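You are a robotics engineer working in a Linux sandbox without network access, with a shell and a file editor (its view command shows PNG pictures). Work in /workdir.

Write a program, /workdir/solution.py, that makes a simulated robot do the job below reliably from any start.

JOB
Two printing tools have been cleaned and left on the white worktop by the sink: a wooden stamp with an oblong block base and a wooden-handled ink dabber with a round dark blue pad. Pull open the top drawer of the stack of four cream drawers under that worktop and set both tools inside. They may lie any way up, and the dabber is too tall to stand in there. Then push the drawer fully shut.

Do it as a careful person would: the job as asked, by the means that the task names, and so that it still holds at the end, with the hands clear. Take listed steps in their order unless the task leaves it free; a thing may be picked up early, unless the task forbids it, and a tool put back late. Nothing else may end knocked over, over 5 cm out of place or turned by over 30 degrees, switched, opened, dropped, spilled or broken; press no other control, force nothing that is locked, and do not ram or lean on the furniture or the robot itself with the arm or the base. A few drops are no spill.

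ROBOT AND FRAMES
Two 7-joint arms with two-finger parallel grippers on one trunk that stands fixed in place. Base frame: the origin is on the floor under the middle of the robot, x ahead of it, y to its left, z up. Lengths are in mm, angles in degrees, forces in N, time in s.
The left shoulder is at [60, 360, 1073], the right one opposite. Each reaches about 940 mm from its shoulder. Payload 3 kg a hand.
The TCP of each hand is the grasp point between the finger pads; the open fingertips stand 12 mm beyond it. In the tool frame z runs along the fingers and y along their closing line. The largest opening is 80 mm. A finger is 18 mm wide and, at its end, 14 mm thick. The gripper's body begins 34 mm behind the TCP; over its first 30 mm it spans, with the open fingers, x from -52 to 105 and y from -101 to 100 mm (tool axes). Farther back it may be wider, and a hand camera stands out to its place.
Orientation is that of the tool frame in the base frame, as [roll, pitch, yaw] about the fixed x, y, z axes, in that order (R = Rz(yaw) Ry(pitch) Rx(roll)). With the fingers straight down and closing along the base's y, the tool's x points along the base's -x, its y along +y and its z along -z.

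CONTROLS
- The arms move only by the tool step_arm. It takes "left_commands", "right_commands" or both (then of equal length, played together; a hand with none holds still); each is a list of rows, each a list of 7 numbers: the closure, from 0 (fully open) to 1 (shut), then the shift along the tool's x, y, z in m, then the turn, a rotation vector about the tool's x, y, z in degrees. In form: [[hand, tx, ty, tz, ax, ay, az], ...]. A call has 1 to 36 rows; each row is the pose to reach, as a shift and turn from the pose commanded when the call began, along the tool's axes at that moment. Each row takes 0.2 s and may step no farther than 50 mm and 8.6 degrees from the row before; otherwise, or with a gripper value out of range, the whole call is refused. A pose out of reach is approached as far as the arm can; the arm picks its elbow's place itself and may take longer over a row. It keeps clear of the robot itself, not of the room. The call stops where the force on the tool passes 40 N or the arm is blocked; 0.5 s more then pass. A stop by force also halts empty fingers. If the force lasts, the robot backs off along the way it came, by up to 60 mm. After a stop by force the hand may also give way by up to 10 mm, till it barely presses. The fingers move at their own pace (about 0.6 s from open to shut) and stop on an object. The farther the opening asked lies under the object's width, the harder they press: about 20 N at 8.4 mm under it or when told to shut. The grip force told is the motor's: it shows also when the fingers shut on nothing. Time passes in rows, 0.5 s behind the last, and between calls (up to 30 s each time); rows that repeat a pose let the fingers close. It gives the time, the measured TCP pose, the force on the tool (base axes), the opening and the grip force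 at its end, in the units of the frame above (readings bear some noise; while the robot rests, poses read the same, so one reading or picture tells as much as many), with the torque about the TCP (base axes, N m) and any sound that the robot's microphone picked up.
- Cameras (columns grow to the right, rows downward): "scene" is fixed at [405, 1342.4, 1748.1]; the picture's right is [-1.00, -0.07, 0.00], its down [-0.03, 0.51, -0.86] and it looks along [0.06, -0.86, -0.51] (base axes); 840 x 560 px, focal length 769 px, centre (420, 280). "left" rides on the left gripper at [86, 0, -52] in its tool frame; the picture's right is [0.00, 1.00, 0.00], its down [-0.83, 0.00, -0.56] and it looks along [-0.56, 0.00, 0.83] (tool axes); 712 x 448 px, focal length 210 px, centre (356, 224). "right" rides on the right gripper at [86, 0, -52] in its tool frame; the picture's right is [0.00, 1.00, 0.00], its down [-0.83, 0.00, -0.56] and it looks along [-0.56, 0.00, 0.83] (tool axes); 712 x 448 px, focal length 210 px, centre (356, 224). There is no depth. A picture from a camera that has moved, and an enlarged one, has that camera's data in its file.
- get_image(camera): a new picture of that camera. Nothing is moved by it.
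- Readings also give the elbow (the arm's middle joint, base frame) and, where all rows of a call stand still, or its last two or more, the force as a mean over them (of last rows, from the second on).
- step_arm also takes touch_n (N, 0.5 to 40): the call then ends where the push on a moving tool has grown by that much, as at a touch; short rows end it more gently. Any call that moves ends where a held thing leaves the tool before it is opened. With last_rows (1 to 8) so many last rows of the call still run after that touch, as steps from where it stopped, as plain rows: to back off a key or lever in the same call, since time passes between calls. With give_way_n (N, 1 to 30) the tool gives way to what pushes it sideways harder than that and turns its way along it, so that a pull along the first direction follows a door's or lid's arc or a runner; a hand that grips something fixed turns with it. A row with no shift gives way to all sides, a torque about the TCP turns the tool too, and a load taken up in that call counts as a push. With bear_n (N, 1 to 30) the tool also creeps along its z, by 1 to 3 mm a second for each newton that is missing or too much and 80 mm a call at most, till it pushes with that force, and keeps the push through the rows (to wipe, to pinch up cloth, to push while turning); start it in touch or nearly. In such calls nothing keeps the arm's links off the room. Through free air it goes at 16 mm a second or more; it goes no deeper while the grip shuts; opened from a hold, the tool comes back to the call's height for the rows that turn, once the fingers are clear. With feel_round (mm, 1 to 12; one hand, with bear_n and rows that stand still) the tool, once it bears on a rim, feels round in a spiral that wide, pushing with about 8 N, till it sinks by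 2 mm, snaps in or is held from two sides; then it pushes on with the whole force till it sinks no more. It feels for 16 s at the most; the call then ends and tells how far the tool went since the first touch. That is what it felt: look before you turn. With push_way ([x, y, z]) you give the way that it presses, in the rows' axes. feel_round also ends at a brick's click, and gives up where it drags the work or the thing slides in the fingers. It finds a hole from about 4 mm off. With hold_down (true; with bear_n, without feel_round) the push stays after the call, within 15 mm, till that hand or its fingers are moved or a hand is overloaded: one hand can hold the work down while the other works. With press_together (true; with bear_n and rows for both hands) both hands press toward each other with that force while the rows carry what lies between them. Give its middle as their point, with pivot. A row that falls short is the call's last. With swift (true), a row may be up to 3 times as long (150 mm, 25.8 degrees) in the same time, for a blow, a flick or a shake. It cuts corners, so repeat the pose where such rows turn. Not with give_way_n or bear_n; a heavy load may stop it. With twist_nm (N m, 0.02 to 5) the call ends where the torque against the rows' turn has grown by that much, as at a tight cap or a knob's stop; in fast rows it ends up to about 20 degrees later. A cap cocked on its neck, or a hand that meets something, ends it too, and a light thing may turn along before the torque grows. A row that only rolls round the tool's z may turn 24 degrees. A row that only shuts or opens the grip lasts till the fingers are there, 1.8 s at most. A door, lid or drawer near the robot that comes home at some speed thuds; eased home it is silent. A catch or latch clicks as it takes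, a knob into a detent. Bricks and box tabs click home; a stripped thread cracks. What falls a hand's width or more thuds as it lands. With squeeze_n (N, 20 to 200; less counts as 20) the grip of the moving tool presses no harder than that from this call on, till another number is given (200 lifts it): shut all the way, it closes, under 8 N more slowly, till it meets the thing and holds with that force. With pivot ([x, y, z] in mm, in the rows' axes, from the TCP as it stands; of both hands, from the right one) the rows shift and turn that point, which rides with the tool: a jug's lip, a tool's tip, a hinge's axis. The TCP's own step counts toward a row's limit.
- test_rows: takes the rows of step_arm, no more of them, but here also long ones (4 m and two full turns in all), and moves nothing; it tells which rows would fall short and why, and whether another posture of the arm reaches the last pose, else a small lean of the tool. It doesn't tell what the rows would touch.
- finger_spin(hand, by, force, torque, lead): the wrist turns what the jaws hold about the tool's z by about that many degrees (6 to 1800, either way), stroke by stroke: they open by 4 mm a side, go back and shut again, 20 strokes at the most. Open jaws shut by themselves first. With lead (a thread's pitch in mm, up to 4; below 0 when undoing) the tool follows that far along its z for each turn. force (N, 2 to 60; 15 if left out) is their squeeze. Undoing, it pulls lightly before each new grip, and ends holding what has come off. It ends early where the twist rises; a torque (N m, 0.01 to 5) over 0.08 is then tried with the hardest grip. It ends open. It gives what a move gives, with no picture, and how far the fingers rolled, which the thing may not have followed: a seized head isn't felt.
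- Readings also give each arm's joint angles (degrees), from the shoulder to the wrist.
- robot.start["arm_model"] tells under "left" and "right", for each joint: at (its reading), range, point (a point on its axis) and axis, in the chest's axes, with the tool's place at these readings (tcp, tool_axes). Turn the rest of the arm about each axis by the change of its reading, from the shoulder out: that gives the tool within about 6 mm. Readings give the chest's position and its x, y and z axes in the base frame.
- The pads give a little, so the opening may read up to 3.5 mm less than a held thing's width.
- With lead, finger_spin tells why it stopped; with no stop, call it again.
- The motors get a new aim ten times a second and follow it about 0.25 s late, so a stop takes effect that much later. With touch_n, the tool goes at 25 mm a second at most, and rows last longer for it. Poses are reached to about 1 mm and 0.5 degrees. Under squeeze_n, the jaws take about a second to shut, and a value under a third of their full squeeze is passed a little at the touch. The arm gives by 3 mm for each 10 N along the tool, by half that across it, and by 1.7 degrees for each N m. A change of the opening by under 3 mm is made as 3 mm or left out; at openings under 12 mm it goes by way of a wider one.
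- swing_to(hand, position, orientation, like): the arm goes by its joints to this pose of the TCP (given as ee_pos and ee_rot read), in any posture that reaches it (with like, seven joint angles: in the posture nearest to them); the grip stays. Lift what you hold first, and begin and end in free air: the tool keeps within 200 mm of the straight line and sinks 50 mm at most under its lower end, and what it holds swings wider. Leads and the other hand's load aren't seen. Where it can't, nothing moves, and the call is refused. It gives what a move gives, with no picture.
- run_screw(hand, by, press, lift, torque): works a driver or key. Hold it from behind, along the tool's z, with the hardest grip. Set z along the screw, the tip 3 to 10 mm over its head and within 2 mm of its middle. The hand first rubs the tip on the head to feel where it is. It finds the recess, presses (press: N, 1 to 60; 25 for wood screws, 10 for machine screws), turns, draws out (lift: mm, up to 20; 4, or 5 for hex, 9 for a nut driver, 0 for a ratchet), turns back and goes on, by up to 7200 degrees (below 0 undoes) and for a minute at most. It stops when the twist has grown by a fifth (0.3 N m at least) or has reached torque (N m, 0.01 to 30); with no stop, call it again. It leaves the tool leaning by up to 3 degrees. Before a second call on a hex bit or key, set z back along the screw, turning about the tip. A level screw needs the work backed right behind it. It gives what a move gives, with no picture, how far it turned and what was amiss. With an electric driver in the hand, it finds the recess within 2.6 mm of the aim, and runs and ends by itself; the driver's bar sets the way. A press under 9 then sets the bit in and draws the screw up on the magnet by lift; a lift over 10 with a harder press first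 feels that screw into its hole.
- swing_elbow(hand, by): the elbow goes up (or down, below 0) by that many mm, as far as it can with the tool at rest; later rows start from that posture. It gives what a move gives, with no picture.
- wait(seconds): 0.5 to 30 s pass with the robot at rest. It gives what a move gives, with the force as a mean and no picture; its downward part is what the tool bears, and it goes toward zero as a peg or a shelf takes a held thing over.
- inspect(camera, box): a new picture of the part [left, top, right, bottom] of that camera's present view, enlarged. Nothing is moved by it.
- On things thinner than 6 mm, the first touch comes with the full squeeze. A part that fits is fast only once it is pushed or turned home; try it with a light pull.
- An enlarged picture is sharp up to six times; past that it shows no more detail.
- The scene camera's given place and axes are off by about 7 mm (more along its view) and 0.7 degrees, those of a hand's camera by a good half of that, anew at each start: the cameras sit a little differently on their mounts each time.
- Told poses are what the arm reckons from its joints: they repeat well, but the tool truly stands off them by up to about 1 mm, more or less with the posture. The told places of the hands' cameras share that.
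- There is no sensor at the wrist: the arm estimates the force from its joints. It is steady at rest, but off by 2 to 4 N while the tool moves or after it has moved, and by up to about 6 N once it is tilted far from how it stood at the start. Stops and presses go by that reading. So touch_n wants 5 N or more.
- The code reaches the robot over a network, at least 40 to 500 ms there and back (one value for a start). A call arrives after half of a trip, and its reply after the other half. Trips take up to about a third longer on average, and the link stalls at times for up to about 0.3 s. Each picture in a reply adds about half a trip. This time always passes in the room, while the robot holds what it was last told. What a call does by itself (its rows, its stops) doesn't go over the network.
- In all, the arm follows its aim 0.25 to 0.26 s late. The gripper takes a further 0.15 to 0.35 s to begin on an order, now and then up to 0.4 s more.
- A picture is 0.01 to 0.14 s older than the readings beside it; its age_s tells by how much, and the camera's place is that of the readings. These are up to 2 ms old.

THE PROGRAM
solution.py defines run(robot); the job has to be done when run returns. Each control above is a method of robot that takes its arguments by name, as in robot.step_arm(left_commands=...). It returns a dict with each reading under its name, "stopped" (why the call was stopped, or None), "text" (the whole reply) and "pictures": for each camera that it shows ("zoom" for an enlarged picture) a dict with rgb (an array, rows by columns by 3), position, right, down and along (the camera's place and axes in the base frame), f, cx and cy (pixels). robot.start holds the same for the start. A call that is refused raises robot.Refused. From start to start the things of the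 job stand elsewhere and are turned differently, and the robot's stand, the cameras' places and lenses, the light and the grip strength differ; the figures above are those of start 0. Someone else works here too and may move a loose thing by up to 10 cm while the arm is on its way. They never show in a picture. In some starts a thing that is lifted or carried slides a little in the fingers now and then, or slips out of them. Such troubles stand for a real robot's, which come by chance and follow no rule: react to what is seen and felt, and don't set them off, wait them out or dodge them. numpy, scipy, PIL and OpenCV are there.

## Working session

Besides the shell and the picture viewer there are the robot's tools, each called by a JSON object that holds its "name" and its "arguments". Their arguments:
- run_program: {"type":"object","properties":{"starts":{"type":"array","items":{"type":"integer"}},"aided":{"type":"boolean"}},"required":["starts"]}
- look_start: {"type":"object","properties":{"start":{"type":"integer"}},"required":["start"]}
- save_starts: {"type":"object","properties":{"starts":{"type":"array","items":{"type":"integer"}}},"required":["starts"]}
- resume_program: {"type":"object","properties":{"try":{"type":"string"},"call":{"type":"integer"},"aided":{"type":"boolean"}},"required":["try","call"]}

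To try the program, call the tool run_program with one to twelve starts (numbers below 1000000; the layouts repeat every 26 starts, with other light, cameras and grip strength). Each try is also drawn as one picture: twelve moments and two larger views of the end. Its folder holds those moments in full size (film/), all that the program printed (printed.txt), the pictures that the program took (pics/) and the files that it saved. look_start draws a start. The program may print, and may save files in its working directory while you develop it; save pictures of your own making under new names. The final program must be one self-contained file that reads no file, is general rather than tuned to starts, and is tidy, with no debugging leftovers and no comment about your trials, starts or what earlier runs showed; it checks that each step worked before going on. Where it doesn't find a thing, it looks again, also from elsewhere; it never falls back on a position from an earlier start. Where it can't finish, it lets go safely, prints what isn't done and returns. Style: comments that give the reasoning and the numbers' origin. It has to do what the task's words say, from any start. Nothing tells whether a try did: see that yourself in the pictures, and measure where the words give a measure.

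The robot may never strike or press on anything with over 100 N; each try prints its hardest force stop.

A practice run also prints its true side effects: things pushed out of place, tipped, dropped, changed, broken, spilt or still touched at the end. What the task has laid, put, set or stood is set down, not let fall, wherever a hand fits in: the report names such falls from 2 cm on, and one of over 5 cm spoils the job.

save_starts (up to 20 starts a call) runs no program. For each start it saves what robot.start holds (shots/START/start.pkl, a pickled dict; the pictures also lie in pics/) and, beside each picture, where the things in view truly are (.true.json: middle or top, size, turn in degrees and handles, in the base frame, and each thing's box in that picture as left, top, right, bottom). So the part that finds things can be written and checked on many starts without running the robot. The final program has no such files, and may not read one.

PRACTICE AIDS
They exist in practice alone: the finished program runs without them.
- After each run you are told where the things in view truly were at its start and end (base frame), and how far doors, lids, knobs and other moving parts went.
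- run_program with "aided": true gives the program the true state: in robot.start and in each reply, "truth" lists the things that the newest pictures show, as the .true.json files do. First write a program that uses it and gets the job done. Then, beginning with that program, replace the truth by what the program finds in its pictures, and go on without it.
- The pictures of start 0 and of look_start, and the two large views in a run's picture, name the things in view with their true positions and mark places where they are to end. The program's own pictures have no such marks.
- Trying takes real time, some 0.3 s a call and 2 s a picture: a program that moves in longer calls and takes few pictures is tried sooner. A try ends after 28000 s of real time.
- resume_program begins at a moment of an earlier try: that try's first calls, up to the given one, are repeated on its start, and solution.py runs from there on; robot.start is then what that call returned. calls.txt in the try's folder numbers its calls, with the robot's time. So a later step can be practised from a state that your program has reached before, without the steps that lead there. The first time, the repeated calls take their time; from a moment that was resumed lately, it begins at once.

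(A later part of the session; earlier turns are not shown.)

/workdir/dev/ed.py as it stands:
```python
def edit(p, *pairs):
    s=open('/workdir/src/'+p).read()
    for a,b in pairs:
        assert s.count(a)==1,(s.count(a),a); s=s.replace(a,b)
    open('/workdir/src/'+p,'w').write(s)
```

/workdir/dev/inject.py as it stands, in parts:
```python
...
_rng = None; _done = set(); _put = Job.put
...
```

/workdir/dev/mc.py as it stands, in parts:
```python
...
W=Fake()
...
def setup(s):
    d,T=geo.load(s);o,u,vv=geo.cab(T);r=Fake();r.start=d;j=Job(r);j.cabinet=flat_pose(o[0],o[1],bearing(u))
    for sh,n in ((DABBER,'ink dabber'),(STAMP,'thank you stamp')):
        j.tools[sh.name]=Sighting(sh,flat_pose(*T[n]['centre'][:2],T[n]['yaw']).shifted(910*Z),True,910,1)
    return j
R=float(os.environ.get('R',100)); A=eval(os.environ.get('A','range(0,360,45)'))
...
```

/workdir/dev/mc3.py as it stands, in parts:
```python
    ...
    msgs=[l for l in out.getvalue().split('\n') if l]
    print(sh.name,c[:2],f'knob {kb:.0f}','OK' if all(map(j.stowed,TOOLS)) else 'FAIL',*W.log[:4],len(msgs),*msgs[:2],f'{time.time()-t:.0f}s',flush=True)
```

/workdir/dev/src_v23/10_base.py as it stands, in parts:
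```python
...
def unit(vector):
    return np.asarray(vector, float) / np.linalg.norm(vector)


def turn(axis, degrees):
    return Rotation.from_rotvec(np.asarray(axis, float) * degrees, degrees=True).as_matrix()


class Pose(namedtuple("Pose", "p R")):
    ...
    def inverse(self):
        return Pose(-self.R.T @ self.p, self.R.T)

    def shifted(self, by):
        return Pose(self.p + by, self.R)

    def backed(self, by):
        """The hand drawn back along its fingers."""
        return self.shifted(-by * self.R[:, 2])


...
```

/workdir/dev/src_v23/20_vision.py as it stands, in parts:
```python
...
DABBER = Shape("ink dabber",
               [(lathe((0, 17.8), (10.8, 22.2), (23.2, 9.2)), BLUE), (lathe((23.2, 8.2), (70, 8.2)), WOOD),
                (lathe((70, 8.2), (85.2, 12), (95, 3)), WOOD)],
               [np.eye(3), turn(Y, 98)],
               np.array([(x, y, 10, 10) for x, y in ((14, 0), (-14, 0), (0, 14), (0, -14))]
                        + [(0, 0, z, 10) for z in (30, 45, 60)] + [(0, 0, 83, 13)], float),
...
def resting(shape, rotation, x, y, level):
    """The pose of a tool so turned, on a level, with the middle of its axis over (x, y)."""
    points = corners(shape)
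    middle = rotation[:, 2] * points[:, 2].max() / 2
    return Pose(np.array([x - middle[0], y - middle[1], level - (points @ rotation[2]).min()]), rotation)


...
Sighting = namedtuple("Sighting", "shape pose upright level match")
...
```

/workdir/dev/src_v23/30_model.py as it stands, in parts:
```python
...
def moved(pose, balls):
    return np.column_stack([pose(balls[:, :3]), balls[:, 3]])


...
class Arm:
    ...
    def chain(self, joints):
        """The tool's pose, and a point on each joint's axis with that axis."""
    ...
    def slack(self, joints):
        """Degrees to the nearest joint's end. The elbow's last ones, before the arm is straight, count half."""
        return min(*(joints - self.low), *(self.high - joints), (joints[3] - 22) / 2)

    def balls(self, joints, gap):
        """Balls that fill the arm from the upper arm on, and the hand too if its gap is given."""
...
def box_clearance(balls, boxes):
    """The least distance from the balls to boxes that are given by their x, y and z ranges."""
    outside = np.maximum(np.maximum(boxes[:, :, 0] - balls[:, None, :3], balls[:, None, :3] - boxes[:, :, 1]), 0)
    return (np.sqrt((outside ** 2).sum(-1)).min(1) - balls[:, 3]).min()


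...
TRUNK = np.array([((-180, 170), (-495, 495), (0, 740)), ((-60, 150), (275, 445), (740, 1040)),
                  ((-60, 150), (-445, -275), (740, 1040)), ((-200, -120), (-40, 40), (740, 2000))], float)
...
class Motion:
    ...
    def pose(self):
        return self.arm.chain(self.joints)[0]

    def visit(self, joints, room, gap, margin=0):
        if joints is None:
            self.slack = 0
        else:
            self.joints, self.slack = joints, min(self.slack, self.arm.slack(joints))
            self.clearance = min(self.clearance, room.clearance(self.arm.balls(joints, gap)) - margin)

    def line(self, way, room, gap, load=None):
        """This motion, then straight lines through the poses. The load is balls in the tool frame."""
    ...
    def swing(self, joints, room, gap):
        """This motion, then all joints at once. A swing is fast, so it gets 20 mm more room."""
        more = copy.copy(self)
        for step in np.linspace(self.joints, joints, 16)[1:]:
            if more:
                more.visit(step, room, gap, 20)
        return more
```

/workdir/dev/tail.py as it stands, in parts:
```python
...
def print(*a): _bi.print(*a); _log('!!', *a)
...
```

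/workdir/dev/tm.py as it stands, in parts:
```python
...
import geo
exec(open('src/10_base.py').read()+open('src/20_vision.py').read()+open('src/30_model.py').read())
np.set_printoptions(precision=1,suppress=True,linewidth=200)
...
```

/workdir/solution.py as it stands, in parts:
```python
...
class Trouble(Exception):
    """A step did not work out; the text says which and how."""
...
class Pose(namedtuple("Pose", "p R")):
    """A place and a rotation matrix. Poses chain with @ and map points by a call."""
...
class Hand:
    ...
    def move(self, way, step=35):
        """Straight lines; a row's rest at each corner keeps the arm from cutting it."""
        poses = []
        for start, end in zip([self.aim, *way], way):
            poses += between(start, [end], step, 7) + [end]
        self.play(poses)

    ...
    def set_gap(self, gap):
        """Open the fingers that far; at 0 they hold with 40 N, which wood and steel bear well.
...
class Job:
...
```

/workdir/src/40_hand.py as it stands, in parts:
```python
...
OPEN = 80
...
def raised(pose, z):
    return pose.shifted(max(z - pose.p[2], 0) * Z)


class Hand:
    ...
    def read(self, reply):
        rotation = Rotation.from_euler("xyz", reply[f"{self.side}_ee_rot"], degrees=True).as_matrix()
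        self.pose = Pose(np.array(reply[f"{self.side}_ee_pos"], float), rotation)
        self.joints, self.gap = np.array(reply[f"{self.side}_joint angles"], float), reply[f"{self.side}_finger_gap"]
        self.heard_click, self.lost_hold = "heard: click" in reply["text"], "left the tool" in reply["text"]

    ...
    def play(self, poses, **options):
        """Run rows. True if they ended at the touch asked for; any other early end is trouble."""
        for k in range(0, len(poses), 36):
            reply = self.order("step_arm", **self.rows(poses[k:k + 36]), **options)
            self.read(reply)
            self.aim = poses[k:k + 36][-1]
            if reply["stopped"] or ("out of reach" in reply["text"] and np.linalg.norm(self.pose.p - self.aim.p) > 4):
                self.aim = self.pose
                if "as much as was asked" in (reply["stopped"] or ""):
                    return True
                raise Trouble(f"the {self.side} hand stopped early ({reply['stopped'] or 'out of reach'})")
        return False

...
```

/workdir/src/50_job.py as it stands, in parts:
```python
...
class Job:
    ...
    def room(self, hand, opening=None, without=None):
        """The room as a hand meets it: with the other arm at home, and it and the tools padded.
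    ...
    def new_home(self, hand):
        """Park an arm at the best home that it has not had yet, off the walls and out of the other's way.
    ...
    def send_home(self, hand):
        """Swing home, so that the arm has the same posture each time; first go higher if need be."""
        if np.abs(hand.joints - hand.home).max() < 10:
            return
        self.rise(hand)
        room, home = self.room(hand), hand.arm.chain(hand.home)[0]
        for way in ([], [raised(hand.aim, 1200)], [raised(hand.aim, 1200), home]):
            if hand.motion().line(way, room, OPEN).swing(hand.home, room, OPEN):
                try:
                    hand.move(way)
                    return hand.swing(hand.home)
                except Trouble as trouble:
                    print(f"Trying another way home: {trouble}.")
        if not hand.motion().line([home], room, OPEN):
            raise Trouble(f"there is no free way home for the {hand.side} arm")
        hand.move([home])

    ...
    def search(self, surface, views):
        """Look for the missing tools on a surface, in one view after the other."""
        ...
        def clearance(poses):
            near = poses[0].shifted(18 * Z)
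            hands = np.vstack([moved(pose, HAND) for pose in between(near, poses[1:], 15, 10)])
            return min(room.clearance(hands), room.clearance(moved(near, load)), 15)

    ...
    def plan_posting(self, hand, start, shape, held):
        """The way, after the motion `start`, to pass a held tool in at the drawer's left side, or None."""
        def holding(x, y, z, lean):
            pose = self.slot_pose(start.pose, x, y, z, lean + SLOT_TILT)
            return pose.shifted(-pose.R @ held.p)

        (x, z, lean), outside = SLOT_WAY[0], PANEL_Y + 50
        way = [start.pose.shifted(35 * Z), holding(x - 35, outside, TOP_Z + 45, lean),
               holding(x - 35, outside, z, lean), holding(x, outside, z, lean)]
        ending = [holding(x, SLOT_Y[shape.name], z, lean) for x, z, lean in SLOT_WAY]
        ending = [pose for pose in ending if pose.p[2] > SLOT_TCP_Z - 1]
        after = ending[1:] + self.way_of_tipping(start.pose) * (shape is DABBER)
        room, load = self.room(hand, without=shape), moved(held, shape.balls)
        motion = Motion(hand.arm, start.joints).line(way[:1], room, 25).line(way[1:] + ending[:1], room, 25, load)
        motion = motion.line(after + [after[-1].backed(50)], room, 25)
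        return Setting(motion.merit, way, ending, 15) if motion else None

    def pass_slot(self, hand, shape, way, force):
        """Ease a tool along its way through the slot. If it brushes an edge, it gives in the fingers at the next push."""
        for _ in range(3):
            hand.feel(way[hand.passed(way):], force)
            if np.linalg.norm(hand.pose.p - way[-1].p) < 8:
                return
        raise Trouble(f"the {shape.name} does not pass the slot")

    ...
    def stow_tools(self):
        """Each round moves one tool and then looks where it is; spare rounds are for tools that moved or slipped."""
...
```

```bash
cd /workdir && python - <<'E'
import sys; sys.path.insert(0,'dev')
from ed import edit
edit('50_job.py',
('''        motion = motion.line(after + [after[-1].backed(50)], room, 25)
''','''        # From here on the way is laid out for the hand, so only the arm is in question.
        motion = motion.line(after + [after[-1].backed(50)], room, None)
'''),
('''        """Ease a tool along its way through the slot. If it brushes an edge, it gives in the fingers at the next push."""''',
 '''        """Ease a tool through the slot. One that brushes an edge gives in the fingers at the next push."""'''))
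E
export OMP_NUM_THREADS=1 OPENBLAS_NUM_THREADS=1
(timeout 560 python dev/mc3.py 1 24 > dev/o1.txt 2>&1 &  timeout 560 python dev/mc3.py 2 24 > dev/o2.txt 2>&1; wait); cat dev/o1.txt dev/o2.txt | cut -c1-230
```

```text
stamp [ 316. -157.] knob 27 FAIL 1 GIVEUP the stamp cannot be reached 1s
ink dabber [137. -34.] knob -17 OK up=1.00 z=908 regrasp ink dabber[100.  53.] 0 17s
stamp [165.  22.] knob 55 OK up=1.00 z=908 regrasp stamp[100. 150.] 0 10s
ink dabber [261.  17.] knob 164 OK up=-0.16 z=935 regrasp ink dabber[282. -28.] up=1.00 z=908 regrasp ink dabber[  97. -150.] 1 Looking again: there is no way to set the ink dabber down. 21s
stamp [135. -20.] knob 93 OK up=1.00 z=908 regrasp stamp[100. 150.] 0 9s
ink dabber [ 163. -130.] knob 139 OK up=1.00 z=908 regrasp ink dabber[97. 50.] 0 17s
stamp [260. -97.] knob -140 OK up=1.00 z=908 regrasp stamp[ 91. 150.] 0 7s
ink dabber [325. 203.] knob -54 OK up=1.00 z=908 regrasp ink dabber[101.  52.] 0 17s
stamp [ 128. -149.] knob -56 OK up=1.00 z=908 regrasp stamp[100. 155.] 0 9s
ink dabber [ 194. -169.] knob -91 OK up=1.00 z=908 regrasp ink dabber[103. 150.] 0 17s
stamp [267.  50.] knob 15 OK up=1.00 z=908 regrasp stamp[100. 150.] 0 10s
ink dabber [61. 13.] knob -150 FAIL up=-0.16 z=935 regrasp ink dabber[108.   7.] up=1.00 z=908 regrasp ink dabber[103.  50.] 2 Looking again: there is no way to set the ink dabber down. GIVEUP there is no free way home for the lef
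stamp [230. 155.] knob -102 OK up=1.00 z=908 regrasp stamp[100. 150.] 0 8s
ink dabber [ 73. 156.] knob -5 FAIL up=1.00 z=908 regrasp ink dabber[101.  52.] 1 GIVEUP there is no free way home for the right arm 9s
stamp [295. -12.] knob 54 OK up=1.00 z=908 regrasp stamp[100. 155.] 0 9s
ink dabber [52. 64.] knob -56 OK up=1.00 z=908 regrasp ink dabber[100.  53.] 0 17s
stamp [ 129. -125.] knob -85 OK up=1.00 z=908 regrasp stamp[100. 150.] 0 7s
ink dabber [275. 204.] knob 99 OK up=1.00 z=908 regrasp ink dabber[  97. -150.] 0 16s
stamp [185. 174.] knob -163 OK up=1.00 z=908 regrasp stamp[ 91. 150.] 0 8s
ink dabber [ 215. -209.] knob -73 OK up=1.00 z=908 regrasp ink dabber[100.  53.] 0 17s
stamp [282. 170.] knob -77 OK up=1.00 z=908 regrasp stamp[100. 150.] 0 9s
ink dabber [ 283. -192.] knob -18 OK up=1.00 z=908 regrasp ink dabber[ 95. -50.] 0 15s
stamp [ 96. -55.] knob 159 OK up=1.00 z=908 regrasp stamp[ 91. -50.] 0 7s
ink dabber [ 244. -141.] knob -172 OK up=1.00 z=908 regrasp ink dabber[ 97. -50.] 0 19s
stamp [134. 138.] knob 78 FAIL up=-0.45 z=947 regrasp stamp[127. 108.] up=-0.50 z=949 regrasp stamp[153. 111.] 10 Looking again: there is no way to set the stamp down. Looking again: there is no way to set the stamp down. 14s
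ink dabber [ 65. -99.] knob -78 OK up=1.00 z=908 regrasp ink dabber[103. 150.] 0 17s
stamp [ 207. -154.] knob 111 OK up=1.00 z=908 regrasp stamp[100. 155.] 0 9s
ink dabber [237. -34.] knob -87 OK up=1.00 z=908 regrasp ink dabber[101.  52.] 0 16s
stamp [241. -48.] knob 112 FAIL up=-0.45 z=947 regrasp stamp[253. -77.] up=-0.50 z=949 regrasp stamp[227. -78.] 10 Looking again: there is no way to set the stamp down. Looking again: there is no way to set the stamp down. 11s
ink dabber [147.   5.] knob 6 OK up=1.00 z=908 regrasp ink dabber[100.  53.] 0 17s
stamp [267. -80.] knob 18 FAIL up=-0.50 z=949 regrasp stamp[ 254. -111.] up=-0.56 z=952 regrasp stamp[ 278. -121.] 10 Looking again: there is no way to set the stamp down. Looking again: there is no way to set the stamp down. 8s
ink dabber [  79. -131.] knob 3 OK up=1.00 z=908 regrasp ink dabber[100.  53.] 0 18s
stamp [288.  64.] knob -169 OK up=1.00 z=908 regrasp stamp[100. 150.] 0 6s
ink dabber [282.  -1.] knob -66 OK up=1.00 z=908 regrasp ink dabber[101.  52.] 0 18s
stamp [145.  10.] knob 123 OK up=1.00 z=908 regrasp stamp[91. 50.] 0 8s
ink dabber [  78. -203.] knob -62 OK up=1.00 z=908 regrasp ink dabber[100.  53.] 0 18s
stamp [301. 147.] knob -176 OK up=1.00 z=908 regrasp stamp[100. 150.] 0 7s
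ink dabber [323.  41.] knob -39 FAIL 1 GIVEUP the ink dabber cannot be reached 5s
stamp [ 164. -134.] knob 107 OK up=1.00 z=908 regrasp stamp[100. 150.] 0 9s
ink dabber [101.  46.] knob 86 OK up=1.00 z=908 regrasp ink dabber[  97. -150.] 0 18s
stamp [ 283. -176.] knob 117 OK up=1.00 z=908 regrasp stamp[100. 155.] 0 9s
ink dabber [312. 110.] knob -108 OK up=1.00 z=908 regrasp ink dabber[101.  52.] 0 19s
stamp [223.   3.] knob -58 OK up=1.00 z=908 regrasp stamp[100. 155.] 0 9s
ink dabber [ 62. -90.] knob 19 OK up=1.00 z=908 regrasp ink dabber[  97. -150.] 0 17s
stamp [ 54. -89.] knob -41 OK up=1.00 z=908 regrasp stamp[105.  50.] 0 8s
ink dabber [ 282. -171.] knob 66 OK up=1.00 z=908 regrasp ink dabber[  97. -150.] 0 19s
stamp [325. -24.] knob 160 OK up=1.00 z=908 regrasp stamp[91. 50.] 0 8s
ink dabber [ 64. -49.] knob 177 OK up=1.00 z=908 regrasp ink dabber[ 97. -50.] 0 17s
```

```bash
cd /workdir && export OMP_NUM_THREADS=1 OPENBLAS_NUM_THREADS=1 && cat > dev/x6.py <<'E'
import os,sys,time,glob,io,contextlib; sys.path.insert(0,'dev')
exec(open('dev/mc3.py').read().split("rng=np")[0])
for c,kb in (((73,156),-5),((61,13),-150)):
    j=W.j=setup(18); p=j.cabinet((*c,0)); sh=DABBER
    j.tools[sh.name]=Sighting(sh,resting(sh,turn(Z,kb-45)@sh.rests[1],p[0],p[1],910),False,910,1)
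    W.true=dict(j.tools); W.held=None; W.log=[]; W.shift=None
    [j.new_home(h) for h in j.hands]; j.opening=93.5
    try: j.stow_tools(); print('ok')
    except Trouble as e:
        print(e,W.log); h=j.hands['right' in str(e)]; room=j.room(h); print(h.joints,h.home,j.cabinet.inverse()(h.pose.p),h.pose.p,h.pose.R[:,2]*100)
        for q in np.linspace(h.joints,h.home,16):
            B=h.arm.balls(q,OPEN); print('  ',h.arm.chain(q)[0].p,round(h.arm.slack(q)),round(box_clearance(B,TRUNK)),round(box_clearance(moved(room.inward,B),room.boxes)),round(room.clearance(B)))
E
python dev/x6.py
```

```text
ok
Looking again: there is no way to set the ink dabber down.
there is no free way home for the left arm ['up=-0.16 z=935', 'regrasp ink dabber[108.   7.]', 'up=1.00 z=908', 'regrasp ink dabber[103.  50.]']
[  68.   28.  -12.   92.  -47.    9. -122.] [ 26. -53. -18. 129. -14. 102.  12.] [  61.   61. 1120.] [ 457. -340. 1120.] [ 58. -58. -56.]
   [ 457. -339. 1120.] 35 125 194 2
   [ 503. -289. 1155.] 36 133 226 6
   [ 541. -233. 1186.] 37 139 251 39
   [ 571. -172. 1214.] 39 143 273 82
   [ 591. -108. 1238.] 40 146 295 130
   [ 601.  -44. 1258.] 41 148 319 148
   [ 603.   21. 1273.] 42 147 346 147
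   [ 596.   83. 1285.] 44 145 375 145
   [ 581.  142. 1293.] 45 141 405 141
   [ 559.  196. 1298.] 46 136 437 136
   [ 530.  245. 1300.] 47 129 469 129
   [ 497.  288. 1300.] 48 120 502 120
   [ 459.  326. 1297.] 50 111 533 111
   [ 417.  356. 1292.] 50 99 564 99
   [ 374.  381. 1286.] 48 87 594 87
   [ 329.  400. 1279.] 45 74 620 74
```

```bash
cd /workdir && python - <<'E'
import sys; sys.path.insert(0,'dev')
from ed import edit
edit('50_job.py',
('''        """Swing home, so that the arm has the same posture each time; first go higher if need be."""''',
 '''        """Swing home, so that the arm has the same posture each time; first go higher or nearer if need be."""'''),
('''        room, home = self.room(hand), hand.arm.chain(hand.home)[0]
        for way in ([], [raised(hand.aim, 1200)], [raised(hand.aim, 1200), home]):
''','''        room, home, high = self.room(hand), hand.arm.chain(hand.home)[0], raised(hand.aim, 1200)
        for way in ([], [high], [high.shifted((home.p - high.p) / 3)], [high, home]):
'''))
E
export OMP_NUM_THREADS=1 OPENBLAS_NUM_THREADS=1
python dev/x6.py | head -8
(timeout 500 python dev/mc3.py 1 24 > dev/o1.txt 2>&1 &  timeout 500 python dev/mc3.py 3 24 > dev/o2.txt 2>&1; wait); cat dev/o1.txt dev/o2.txt | grep -c OK;  cat dev/o1.txt dev/o2.txt | grep FAIL | cut -c1-230
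```

```text
ok
Looking again: there is no way to set the ink dabber down.
there is no free way home for the left arm ['up=-0.16 z=935', 'regrasp ink dabber[108.   7.]', 'up=1.00 z=908', 'regrasp ink dabber[103.  50.]']
[  75.   29.  -21.   93.  -37.    7. -128.] [ 26. -53. -18. 129. -14. 102.  12.] [  61.   61. 1120.] [ 457. -340. 1120.] [ 58. -58. -56.]
   [ 457. -339. 1120.] 36 124 194 2
   [ 504. -288. 1152.] 37 132 222 8
   [ 542. -232. 1180.] 38 138 244 42
   [ 571. -171. 1205.] 39 143 263 87
41
stamp [ 316. -157.] knob 27 FAIL 1 GIVEUP the stamp cannot be reached 1s
ink dabber [61. 13.] knob -150 FAIL up=-0.16 z=935 regrasp ink dabber[108.   7.] up=1.00 z=908 regrasp ink dabber[103.  50.] 2 Looking again: there is no way to set the ink dabber down. GIVEUP there is no free way home for the lef
ink dabber [ 73. 156.] knob -5 FAIL up=1.00 z=908 regrasp ink dabber[101.  52.] 1 GIVEUP there is no free way home for the right arm 9s
ink dabber [ 76. -29.] knob -143 FAIL 1 GIVEUP the ink dabber cannot be reached 5s
ink dabber [ 50. 208.] knob 152 FAIL up=1.00 z=908 regrasp ink dabber[103.  50.] 1 GIVEUP there is no free way home for the left arm 7s
ink dabber [ 308. -129.] knob -9 FAIL 1 GIVEUP the ink dabber cannot be reached 5s
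ink dabber [ 85. -89.] knob -138 FAIL 1 GIVEUP the ink dabber cannot be reached 5s
```

```bash
cd /workdir && python - <<'E'
import sys; sys.path.insert(0,'dev')
from ed import edit
edit('50_job.py',
('''        room, home, high = self.room(hand), hand.arm.chain(hand.home)[0], raised(hand.aim, 1200)
        for way in ([], [high], [high.shifted((home.p - high.p) / 3)], [high, home]):
''','''        room, home, high = self.room(hand), hand.arm.chain(hand.home)[0], raised(hand.aim, 1200)
        nearer = hand.aim.shifted(100 * unit((home.p - hand.aim.p) * (1, 1, 0) + Z))
        for way in ([], [high], [nearer], [high, home]):
'''))
s=open('dev/mc3.py').read()
s=s.replace("    W.true=dict(j.tools); W.held","    if len(sys.argv)>3 and str(k) not in sys.argv[3:]: continue\n    W.true=dict(j.tools); W.held")
s=s.replace("    print(sh.name,c[:2]","""    if 'free way home' in out.getvalue():
        h=j.hands['right arm' in out.getvalue()]; room=j.room(h); print(h.joints,h.home,h.pose.p,h.pose.R[:,2]*100)
        print([(round(h.arm.slack(q)),round(box_clearance(B,TRUNK)),round(box_clearance(moved(room.inward,B),room.boxes)),round(room.clearance(B))) for q in np.linspace(h.joints,h.home,16) for B in [h.arm.balls(q,OPEN)]])
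    print(k,sh.name,c[:2]""")
open('dev/mc3.py','w').write(s)
E
export OMP_NUM_THREADS=1 OPENBLAS_NUM_THREADS=1
grep -n 'way home' dev/o1.txt dev/o2.txt | cut -c1-40
K=$(grep -n 'way home' dev/o2.txt | cut -d: -f1); python dev/mc3.py 1 24 11 13 | cut -c1-400;  python dev/mc3.py 3 24 $((K-1)) | cut -c1-400
```

```text
dev/o1.txt:12:ink dabber [61. 13.] knob 
dev/o1.txt:14:ink dabber [ 73. 156.] kno
dev/o2.txt:6:ink dabber [ 50. 208.] knob
11 ink dabber [61. 13.] knob -150 OK up=-0.16 z=935 regrasp ink dabber[108.   7.] up=1.00 z=908 regrasp ink dabber[103.  50.] 1 Looking again: there is no way to set the ink dabber down. 22s
[  55.  -47.  -37.  151.  109.  -26. -127.] [ -1. -49.  -4. 129.  -3.  99.  -4.] [ 477. -374. 1120.] [ 78.  21. -58.]
[(7, 89, 8, 8), (16, 88, 10, 10), (24, 87, 16, 16), (27, 87, 24, 24), (29, 86, 34, 34), (30, 86, 34, 34), (32, 86, 36, 36), (33, 85, 41, 41), (35, 85, 49, 49), (36, 85, 59, 59), (37, 85, 71, 71), (39, 85, 84, 84), (40, 85, 98, 85), (42, 85, 112, 85), (43, 85, 127, 85), (45, 85, 142, 85)]
13 ink dabber [ 73. 156.] knob -5 FAIL up=1.00 z=908 regrasp ink dabber[101.  52.] 1 GIVEUP there is no free way home for the right arm 9s
5 ink dabber [ 50. 208.] knob 152 OK up=1.00 z=908 regrasp ink dabber[103.  50.] 0 15s
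```

```bash
cd /workdir && python - <<'E'
import sys; sys.path.insert(0,'dev')
from ed import edit
edit('30_model.py',
('''        """This motion, then all joints at once. A swing is fast, so it gets 20 mm more room."""
        more = copy.copy(self)
        for step in np.linspace(self.joints, joints, 16)[1:]:
            if more:
                more.visit(step, room, gap, 20)
''','''        """This motion, then all joints at once. A swing is fast, so it gets 20 mm more room once under way."""
        more = copy.copy(self)
        for count, step in enumerate(np.linspace(self.joints, joints, 16)[1:], 1):
            if more:
                more.visit(step, room, gap, min(5 * count, 20))
'''))
E
export OMP_NUM_THREADS=1 OPENBLAS_NUM_THREADS=1
python dev/mc3.py 1 24 11 13 | cut -c1-200
python - <<'E'
s=open('/workdir/dev/inject.py').read()
open('/workdir/dev/inject2.py','w').write('''
# ---- fault injection: lay each tool down on the worktop once
_done = set(); _put = Job.put; _rng = None
def _bad_put(s, hand, seen, held):
    global _rng
    if _rng is None: _rng = np.random.default_rng(int(s.robot.start['pictures']['left']['rgb'].sum()))
    if seen.shape.name in _done: return _put(s, hand, seen, held)
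    _done.add(seen.shape.name); print('INJECT', seen.shape.name)
    up = hand.aim.shifted(25 * Z); hand.move([up], step=12)
    for _ in range(30):
        a = _rng.uniform(0, 2 * np.pi); p = Pose(up.p - 25 * Z, turn((np.cos(a), np.sin(a), 0), 50) @ up.R)
        if hand.motion().line([Pose(up.p, p.R), p], s.room(hand, without=seen.shape), 40): hand.move([Pose(up.p, p.R), p]); break
    hand.set_gap(60); hand.set_gap(0)
    raise Trouble('injected slip')
Job.put = _bad_put
''')
E
./build.sh; cat dev/inject2.py >> solution.py
```

```text
11 ink dabber [61. 13.] knob -150 OK up=-0.16 z=935 regrasp ink dabber[108.   7.] up=1.00 z=908 regrasp ink dabber[103.  50.] 1 Looking again: there is no way to set the ink dabber down. 21s
13 ink dabber [ 73. 156.] knob -5 OK up=1.00 z=908 regrasp ink dabber[101.  52.] 0 18s
```

{"name": "run_program", "arguments": {"starts": [1084,1110,1136,1162], "aided": true}}

```text
start 1084: the program ran to its end; ended at 398 s after 160 calls; force stops 0; side effects: dabber on the floor; dabber was dropped, not set down; picture: runs/055_start1084/film.png
truly, at the start (base frame, mm): top sink unit drawer middle [538.0, -506.0, 788.0], slid to 0.0 (shut 0.0, open 455.0); thank you stamp middle [599.0, -391.0, 945.0], turned -55.0 degrees; ink dabber middle [445.0, -610.0, 957.0], turned -104.0 degrees
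truly, at the end (base frame, mm): top sink unit drawer middle [538.0, -506.0, 788.0], slid to -0.0 (shut 0.0, open 455.0); thank you stamp middle [599.0, -342.0, 783.0], turned 49.0 degrees; ink dabber middle [929.0, 128.0, 19.0], turned 108.0 degrees
truly, parts that move: top sink unit drawer slides from 0 (shut) to 455 (open) mm: 0 at the start, 0 to 95.6 on the way, -0 at the end; second sink unit drawer slides from 0 (shut) to 455 (open) mm: 0 at the start, 0 to 0 on the way, 0 at the end; third sink unit drawer slides from 0 (shut) to 455 (open) mm: 0 at the start, 0 to 0 on the way, 0 at the end
INJECT ink dabber
Looking again: injected slip.
Looking again: the right hand stopped early (stopped in row 31 (right hand): the held thing left the tool; the commanded pose is now the measured one).
INJECT stamp
Looking again: injected slip.
Not done: the ink dabber was not found.

start 1110: the program ran to its end; ended at 484 s after 183 calls; force stops 0; side effects: none; picture: runs/055_start1110/film.png
truly, at the start (base frame, mm): top sink unit drawer middle [538.0, -506.0, 788.0], slid to 0.0 (shut 0.0, open 455.0); thank you stamp middle [599.0, -391.0, 945.0], turned -55.0 degrees; ink dabber middle [445.0, -610.0, 957.0], turned -104.0 degrees; washing-up liquid middle [615.0, -799.0, 1022.0], turned -135.0 degrees; plastic cup middle [793.0, -565.0, 952.0], turned 45.0 degrees
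truly, at the end (base frame, mm): top sink unit drawer middle [538.0, -506.0, 788.0], slid to 0.1 (shut 0.0, open 455.0); thank you stamp middle [607.0, -350.0, 783.0], turned 45.0 degrees
truly, parts that move: top sink unit drawer slides from 0 (shut) to 455 (open) mm: 0 at the start, 0 to 95.6 on the way, 0.1 at the end; second sink unit drawer slides from 0 (shut) to 455 (open) mm: 0 at the start, 0 to 0 on the way, 0 at the end; third sink unit drawer slides from 0 (shut) to 455 (open) mm: 0 at the start, 0 to 0 on the way, 0 at the end
INJECT ink dabber
Looking again: injected slip.
Looking again: there is no way to set the ink dabber down.
INJECT stamp
Looking again: injected slip.
Done: both tools are in the drawer and it is shut.

start 1136: the program ran to its end; ended at 441 s after 185 calls; force stops 0; side effects: none; picture: runs/055_start1136/film.png
truly, at the start (base frame, mm): top sink unit drawer middle [538.0, -506.0, 788.0], slid to 0.0 (shut 0.0, open 455.0); thank you stamp middle [599.0, -391.0, 945.0], turned -55.0 degrees; ink dabber middle [445.0, -610.0, 957.0], turned -104.0 degrees
truly, at the end (base frame, mm): top sink unit drawer middle [538.0, -506.0, 788.0], slid to 0.1 (shut 0.0, open 455.0); thank you stamp middle [584.0, -339.0, 783.0], turned 35.0 degrees; ink dabber middle [459.0, -384.0, 786.0], turned -165.0 degrees
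truly, parts that move: top sink unit drawer slides from 0 (shut) to 455 (open) mm: 0 at the start, 0 to 95.5 on the way, 0.1 at the end; second sink unit drawer slides from 0 (shut) to 455 (open) mm: 0 at the start, 0 to 0 on the way, 0 at the end; third sink unit drawer slides from 0 (shut) to 455 (open) mm: 0 at the start, 0 to 0 on the way, 0 at the end; tap lever turns from 0 (shut) to 40 (open) degrees: -0 at the start, -0 to -0 on the way, -0 at the end
INJECT ink dabber
Looking again: injected slip.
Looking again: the right hand stopped early (stopped in row 9 (right hand): the held thing left the tool; the commanded pose is now the measured one).
INJECT stamp
Looking again: injected slip.
Done: both tools are in the drawer and it is shut.

start 1162: the program ran to its end; ended at 425 s after 159 calls; force stops 0; side effects: none; picture: runs/055_start1162/film.png
truly, at the start (base frame, mm): top sink unit drawer middle [538.0, -506.0, 788.0], slid to 0.0 (shut 0.0, open 455.0); thank you stamp middle [599.0, -391.0, 945.0], turned -55.0 degrees; ink dabber middle [445.0, -610.0, 957.0], turned -104.0 degrees
truly, at the end (base frame, mm): top sink unit drawer middle [538.0, -506.0, 788.0], slid to 0.1 (shut 0.0, open 455.0); thank you stamp middle [587.0, -364.0, 783.0], turned 33.0 degrees
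truly, parts that move: top sink unit drawer slides from 0 (shut) to 455 (open) mm: 0 at the start, 0 to 95 on the way, 0.1 at the end; second sink unit drawer slides from 0 (shut) to 455 (open) mm: 0 at the start, 0 to 0 on the way, 0 at the end; third sink unit drawer slides from 0 (shut) to 455 (open) mm: 0 at the start, 0 to 0 on the way, 0 at the end
INJECT ink dabber
Looking again: injected slip.
Looking again: the ink dabber is 53 mm from where it was seen.
INJECT stamp
Looking again: injected slip.
Done: both tools are in the drawer and it is shut.
```

```bash
cd /workdir && for r in 055_start1084 055_start1136; do n=$(grep -n 'left the tool' runs/$r/log.txt | head -1 | cut -d: -f1); sed -n "$((n-9)),$((n+1))p" runs/$r/log.txt | grep -v get_image | sed 's/step_arm //; s/  */ /g; s/, /,/g' | cut -c1-230; echo; done; for r in 055_start1110 055_start1162; do grep INHAND runs/$r/log.txt | sed 's/step_arm //; s/  */ /g; s/, /,/g; s/ F\[[^]]*\]//; s/ q\[[^]]*\]//' | cut -c1-130; echo; done
```

```text
> find10 ink dabber z910: c[ 95.1 -134.1 957.5] up True m 0.78 err [0.2 0.3 0.5] tilt 0
 #74 203.8 r c[ 94.2 -134.5 995.5] F[-0.5,1.7,0.3] gap 79.5 q[17,-60,-47,170,-58,60,-120] 
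> find11 ink dabber z910: c[ 94.4 -134.5 957.5] up True m 0.85 err [-0.5 0.5 0.5] tilt 0
 #76 205.7 r c[ 94.2 -134.5 995.7] F[-0.4,1.6,0.3] gap 79.5 q[17,-60,-47,170,-58,60,-120] 
 #77 209.2 r c[ 93.7 -134.8 995.7] F[-0.5,1.6,0.4] gap 25.3 q[16,-61,-47,170,-58,60,-120] INHAND [-8.3 -0.5 36.8] tilt 0
 #78 210.6 r c[ 93.7 -134.8 995.7] F[-0.4,1.8,0.4] gap 25.0 q[16,-61,-47,170,-58,60,-120] INHAND [-8.3 -0.5 36.8] tilt 0
> plan_setting 0.1s (5,'[ 93.7 -134.8 1030.8] head -180 tilt -15','[-27.8 290. 935.9] head -180 tilt -26','[-16.4 125. 861.5] head -180 tilt -24')
 #79 212.2 r c[ 93.2 -135.3 1030.7] F[-0.2,1.8,-0.8] gap 24.8 q[17,-64,-42,167,-52,65,-122] INHAND [-8.5 -0.3 36.8] tilt 0
 #80 219.3 r c[-63.2 289.3 936.3] F[-0.8,1.2,0.5] gap 0.0 q[50,9,-16,130,-36,41,-72] heard: thud,thud stopped in row 31 (right hand): the held thing left the tool; the commanded pose is now the measured one
!! Looking again: the right hand stopped early (stopped in row 31 (right hand): the held thing left the tool; the commanded pose is now the measured one).

 #55 142.3 r c[ 282.1 -134.5 928.5] F[0.6,-1.0,0.3] gap 80.0 q[-11,21,-11,113,-27,80,-33] 
> find8 ink dabber z910: c[ 278.2 -143.7 927.1] up False m 0.88 err [ 0.1 -0.1 -1.9] tilt 98
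 #57 143.4 r c[ 282.6 -132.9 928.5] F[-0.9,0.5,0.4] gap 80.0 q[-11,21,-11,113,-26,80,-33] 
 #58 146.4 r c[ 282.6 -132.9 928.6] F[-0.8,0.6,0.3] gap 17.5 q[-11,21,-11,113,-26,80,-33] INHAND [8.4 0.9 7.8] tilt 98
 #59 147.6 r c[ 282.6 -132.9 928.6] F[-0.8,0.6,0.4] gap 17.5 q[-11,21,-11,113,-26,80,-33] INHAND [8.4 0.9 7.8] tilt 98
> plan_setting 0.0s None
> plan_setting 5.5s (9,'[ 282.1 -133.2 963.6] head 67 tilt -45','[ 100. -150. 986.9] head 180 tilt 53','[ 100. -150. 966.9] head 180 tilt 53')
 #60 151.9 r c[ 281.8 -133.8 963.8] F[-1.1,-0.8,-2.2] gap 17.5 q[-11,18,-11,112,-27,84,-34] INHAND [8.7 1.3 8.4] tilt 98
 #61 154.2 r c[ 126.2 -148.1 984.1] F[1.1,-1.1,0.1] gap 0.0 q[-7,-6,-8,141,-27,84,-25] INHAND [-71.5 -24.2 6.5] tilt 98 stopped in row 9 (right hand): the held thing left the tool; the commanded pose is now the measured one
!! Looking again: the right hand stopped early (stopped in row 9 (right hand): the held thing left the tool; the commanded pose is now the measured one).

 #36 110.8 r c[ 246.3 -142.8 995.9] gap 25.2 INHAND [-10.1 -0.2 36.5] tilt 0
 #37 112.2 r c[ 246.3 -143. 995.9] gap 25.0 INHAND [-10.1 -0.4 36.5] tilt 0
 #38 113.8 r c[ 246.2 -143.2 1021. ] gap 24.8 INHAND [-11. 0.1 37.4] tilt 0
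 #39 116.9 r c[ 246.6 -142.7 996.1] gap 24.8 INHAND [-10.6 0.9 37.2] tilt 50
 #40 118.8 r c[ 246.5 -143.1 996.1] gap 59.8 INHAND [ 38.3 -22. 51.1] tilt 98
 #41 121.7 r c[ 246.5 -143.1 996.1] gap 0.0 INHAND [ 38.3 -22. 51.1] tilt 98
 #42 123.1 r c[ 246.5 -143.1 996.1] gap 0.0 INHAND [ 38.3 -22. 51.1] tilt 98
 #43 125.0 r c[ 246.5 -143.1 996. ] gap 50.2 INHAND [ 38.2 -21.9 51.1] tilt 98
 #59 162.8 r c[ 264.5 -142.9 928.7] gap 17.4 INHAND [ 8.1 -0.5 7.6] tilt 98
 #60 164.2 r c[ 264.5 -142.9 928.7] gap 17.4 INHAND [ 8.1 -0.5 7.6] tilt 98
 #61 166.3 r c[ 264.5 -142.9 928.7] gap 50.4 INHAND [7.4 9.5 6.9] tilt 98
 #74 197.9 r c[ 258. -135.2 928.2] gap 20.2 INHAND [13. -2.2 13.2] tilt 98
 #75 199.3 r c[ 258. -135.2 928.3] gap 19.9 INHAND [13. -0.8 13.4] tilt 98
 #76 203.6 r c[ 258.5 -135.8 964.1] gap 19.5 INHAND [12.8 -0.3 12.9] tilt 99
 #77 210.8 r c[ 100.6 -149.3 987. ] gap 19.1 INHAND [11.6 0.5 13. ] tilt 1
 #78 212.8 r c[ 100.6 -149.9 971.6] gap 17.4 {'touch_n': 8} INHAND [ 8.4 0.6 11.6] tilt 0 stopped in row 5 (right hand): the force
 #79 214.6 r c[ 100.6 -149.9 971.7] gap 50.4 INHAND [ 9.3 0.6 12.2] tilt 0
 #95 250.8 r c[ 95.9 -151.1 996.7] gap 25.2 INHAND [-10.1 -0.6 37.4] tilt 1
 #96 252.2 r c[ 95.9 -151.1 996.7] gap 24.8 INHAND [-10.1 -0.6 37.4] tilt 1
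 #97 254.1 r c[ 96. -151.8 1033.2] gap 24.8 INHAND [-10.7 -2.1 38.7] tilt 3
 #98 261.9 r c[-27.8 289.2 936.4] gap 24.8 INHAND [-10. -2.2 39. ] tilt 11
 #99 269.9 r c[-27.1 147.6 936.5] gap 24.8 {'touch_n': 15} INHAND [-10.5 -1.8 38.8] tilt 11
 #100 277.9 r c[-15.4 123.3 862.6] gap 24.8 {'touch_n': 15} INHAND [-9.4 -2. 39.2] tilt 10
 #101 279.6 r c[-15.8 123.7 862.5] gap 33.8 INHAND [-4.4 -4.5 50. ] tilt 0
 #119 322.9 r c[197.1 121.1 971.3] gap 23.1 INHAND [-6.6 -0. 25.4] tilt 1
 #120 324.3 r c[197.1 121.1 971.3] gap 22.7 INHAND [-6.6 -0. 25.4] tilt 1
 #121 325.9 r c[197.1 121.3 995.9] gap 22.7 INHAND [-7.2 -0.6 24.9] tilt 1
 #122 328.9 r c[197.6 120.8 971.1] gap 22.7 INHAND [-7.3 -0.2 25.8] tilt 50
 #123 331.0 r c[197.4 120.9 970.9] gap 59.6 INHAND [29.8 1.4 34.4] tilt 90
 #124 334.2 r c[197.4 120.9 970.9] gap 0.0 INHAND [29.8 1.4 34.4] tilt 90
 #125 335.6 r c[197.4 120.9 970.9] gap 0.0 INHAND [29.8 1.4 34.4] tilt 90
 #126 337.6 r c[197.4 120.9 970.9] gap 50.0 INHAND [29.8 1.4 34.4] tilt 90
 #138 365.9 r c[189.9 96.2 926.9] gap 23.1 INHAND [14.5 0.6 15.6] tilt 90
 #139 367.4 r c[189.9 96.2 926.9] gap 22.9 INHAND [14.5 0.6 15.6] tilt 90
 #140 370.8 r c[189.5 95.8 961. ] gap 22.9 INHAND [14.1 0.3 15.4] tilt 90
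 #141 376.8 r c[ 99.6 49.6 984.6] gap 22.9 INHAND [13.7 0.7 15.6] tilt 3
 #142 378.7 r c[ 99.5 50.1 966.3] gap 22.9 {'touch_n': 8} INHAND [13.2 0.2 15.6] tilt 3
 #143 380.9 r c[ 99.5 50.1 966.4] gap 49.8 INHAND [13.4 -0. 17.1] tilt 0
 #155 406.3 r c[103.5 47.6 970.6] gap 23.1 INHAND [-7.6 -0.2 24.5] tilt 0
 #156 407.7 r c[103.5 47.6 970.6] gap 22.7 INHAND [-7.6 -0.2 24.5] tilt 0
 #157 409.4 r c[ 103.6 48. 1004.8] gap 22.7 INHAND [-7.3 -0.7 24.7] tilt 0
 #158 415.4 r c[-20.4 289.8 910.6] gap 22.5 INHAND [-8.4 0.5 26.6] tilt 10
 #159 423.4 r c[-22. 155.6 910.3] gap 22.5 {'touch_n': 15} INHAND [-8.9 0.7 26.3] tilt 13
 #160 428.4 r c[-13.4 155.7 862. ] gap 22.5 {'touch_n': 15} INHAND [-9.3 0.8 27.2] tilt 16

 #36 109.6 r c[ 241.8 -139.2 996.8] gap 25.3 INHAND [-10.6 -1.1 37.3] tilt 2
 #37 111.0 r c[ 241.8 -139.2 996.8] gap 24.6 INHAND [-10.6 -1.1 37.3] tilt 2
 #38 112.7 r c[ 241.8 -139.5 1021.7] gap 24.6 INHAND [-10.6 -1.4 37.2] tilt 2
 #39 115.7 r c[ 241.8 -139.6 997.1] gap 24.6 INHAND [-11.2 -0.9 37.6] tilt 50
 #40 117.4 r c[ 241.8 -139.8 997.1] gap 59.8 INHAND [-66.8 1.5 18.5] tilt 98
 #41 120.4 r c[ 241.8 -139.8 997.1] gap 0.0 INHAND [-66.8 1.5 18.5] tilt 98
 #42 121.8 r c[ 241.8 -139.8 997.1] gap 0.0 INHAND [-66.8 1.5 18.5] tilt 98
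 #43 123.6 r c[ 241.8 -139.8 997.1] gap 50.6 INHAND [-66.8 1.5 18.5] tilt 98
 #58 159.6 r c[ 217. -144.8 927.1] gap 17.6 INHAND [9.1 0.2 7.8] tilt 98
 #59 161.0 r c[ 217. -144.8 927.1] gap 17.3 INHAND [9.1 0.2 7.8] tilt 98
 #60 165.1 r c[ 216. -144.5 962.3] gap 17.3 INHAND [8.8 0.7 7.8] tilt 98
 #61 169.9 r c[ 99.2 -150.2 986.6] gap 17.3 INHAND [9.4 0.5 6.8] tilt 1
 #62 171.9 r c[ 99.6 -150.7 969.3] gap 17.3 {'touch_n': 8} INHAND [ 9. -0. 6.9] tilt 1 stopped in row 5 (right hand): the force on
 #63 173.7 r c[ 99.5 -150.5 969.3] gap 50.2 INHAND [9.5 0.8 7.9] tilt 0
 #88 235.3 r c[ 71.7 -107.3 996. ] gap 25.3 INHAND [-10.8 0.6 36.4] tilt 0
 #89 236.7 r c[ 71.7 -107.3 996. ] gap 25.0 INHAND [-10.8 0.6 36.4] tilt 0
 #90 238.4 r c[ 72. -107.6 1031.4] gap 25.0 INHAND [-10.4 0.9 37. ] tilt 0
 #91 245.6 r c[-25. 289.3 936.4] gap 25.0 INHAND [-10.7 0. 37.5] tilt 11
 #92 253.6 r c[-25. 148.6 936.4] gap 25.0 {'touch_n': 15} INHAND [-11. 0. 37.3] tilt 11
 #93 261.6 r c[-13.6 124.7 861.8] gap 25.0 {'touch_n': 15} INHAND [-10.5 0.8 36.7] tilt 9
 #94 263.2 r c[-13.6 124.7 861.9] gap 34.2 INHAND [-7.1 0.2 48.2] tilt 0
 #112 306.5 r c[197.7 126.5 970.1] gap 23.4 INHAND [-7.3 0.2 24. ] tilt 1
 #113 307.9 r c[197.7 126.5 970. ] gap 23.0 INHAND [-7.3 0.3 23.9] tilt 1
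 #114 309.5 r c[197.8 126.4 995.1] gap 23.0 INHAND [-7.3 0.3 24. ] tilt 1
 #115 312.5 r c[197.9 126.3 971.1] gap 23.0 INHAND [-6.5 0.4 23.1] tilt 51
 #117 317.6 r c[197.2 126.3 969.6] gap 22.7 INHAND [-7.8 0.5 22.1] tilt 51
 #118 319.0 r c[197.2 126.3 969.6] gap 22.4 INHAND [-7.8 0.5 22.1] tilt 51
 #119 320.8 r c[197.2 126.3 969.6] gap 50.6 INHAND [-10. 8.2 29.4] tilt 38
 #131 347.4 r c[141.4 140.8 970.4] gap 23.4 INHAND [-6.1 0.2 24.7] tilt 0
 #132 348.7 r c[141.5 140.9 970.4] gap 23.0 INHAND [-6.1 0.3 24.7] tilt 0
 #133 350.3 r c[ 141.3 140.4 1004.4] gap 23.0 INHAND [-6. -0.7 24.7] tilt 0
 #134 356.3 r c[-22. 288.7 909.9] gap 23.0 INHAND [-6.2 -0.7 24.6] tilt 11
 #135 364.3 r c[-23.6 155.3 910. ] gap 23.0 {'touch_n': 15} INHAND [-6.2 -0.3 24. ] tilt 14
 #136 369.3 r c[-15.5 155.1 861.1] gap 23.0 {'touch_n': 15} INHAND [-6.4 0.2 24.4] tilt 17
```

```bash
cd /workdir && grep -l 'left the tool' runs/*/log.txt runs/*/printed.txt | cut -d/ -f2 | sort -u | tr '\n' ' '; echo; python - <<'E'
import glob,re,numpy as np
for f in sorted(glob.glob('runs/*/log.txt')):
    prev=None; out=[]; n=0
    for l in open(f):
        m=re.search(r'#(\d+) ([\d.]+) .*gap ([\d.]+) .*INHAND \[([^\]]*)\]',l)
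        if not l.startswith('  #'): continue
        if m and 10<float(m[3])<30:
            v=np.array(m[4].split(),float); n+=1
            if prev is not None and 'touch_n' not in l and np.linalg.norm(v-prev)>2.2: out.append(f'#{m[1]}:{(v-prev).round(1)}')
            prev=v
        else: prev=None
    s=int(f.split('start')[1].split('/')[0])
    if n: print(f.split('/')[1],f'L{s%26}',n,*out)
E
```

```text
024_start1021 044_start172 044_start174 045_start174 052_start174 055_start1084 055_start1136 
013_start11 L11 49
013_start13 L13 8
013_start21 L21 9
013_start24 L24 9
013_start25 L25 9
013_start26 L0 4
013_start28 L2 8
013_start9 L9 9
018_start18 L18 5
019_start18 L18 12
020_start18 L18 11
022_start1014 L0 9
022_start1022 L8 8
022_start1023 L9 9
022_start1024 L10 9 #46:[5.4 0.  5.3]
022_start1025 L11 10
022_start1026 L12 9
022_start1027 L13 9
022_start1028 L14 8
022_start1030 L16 8
022_start1031 L17 9
022_start1033 L19 9 #48:[ 1.7 -0.2  3.3]
022_start1035 L21 9
023_start1015 L1 13
023_start1016 L2 22
023_start1017 L3 14
023_start1018 L4 13
023_start1019 L5 8
023_start1020 L6 18
023_start1021 L7 13
023_start1026 L12 13
024_start1016 L2 10
024_start1020 L6 20 #90:[ 3.8 -2.4  8. ] #91:[-3.6 -2.5  1.1]
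024_start1021 L7 12 #109:[-33.5 -40.9 -11. ]
024_start1036 L22 14
024_start1039 L25 15 #70:[35.2 47.2 35.4] #71:[-36.1 -47.4 -34.8]
026_start1042 L2 11
026_start1045 L5 11
026_start1047 L7 11
026_start1049 L9 11 #70:[-2.   1.3  6.5]
026_start1051 L11 11
026_start1052 L12 10
026_start1053 L13 11
026_start1057 L17 10
026_start1058 L18 13
026_start1061 L21 11
026_start1065 L25 11 #52:[ 6.8 -0.5  3.1]
026_start26 L0 11
027_start1066 L0 8
027_start1067 L1 18
027_start1068 L2 13
027_start1069 L3 14
027_start1070 L4 13
027_start1071 L5 19
027_start1072 L6 14 #81:[3.1 0.9 3.3]
027_start1073 L7 15
027_start1074 L8 20 #79:[25.8 60.9 24.8] #100:[ 24.7 -47.2 -29.5]
027_start1076 L10 13
045_start172 L16 10
045_start174 L18 13 #39:[-0.6 -4.9  2.2]
055_start1084 L18 25
055_start1110 L18 32 #158:[-1.1  1.2  1.9]
055_start1136 L18 34 #98:[-2.2  4.1  0.6]
055_start1162 L18 27
```

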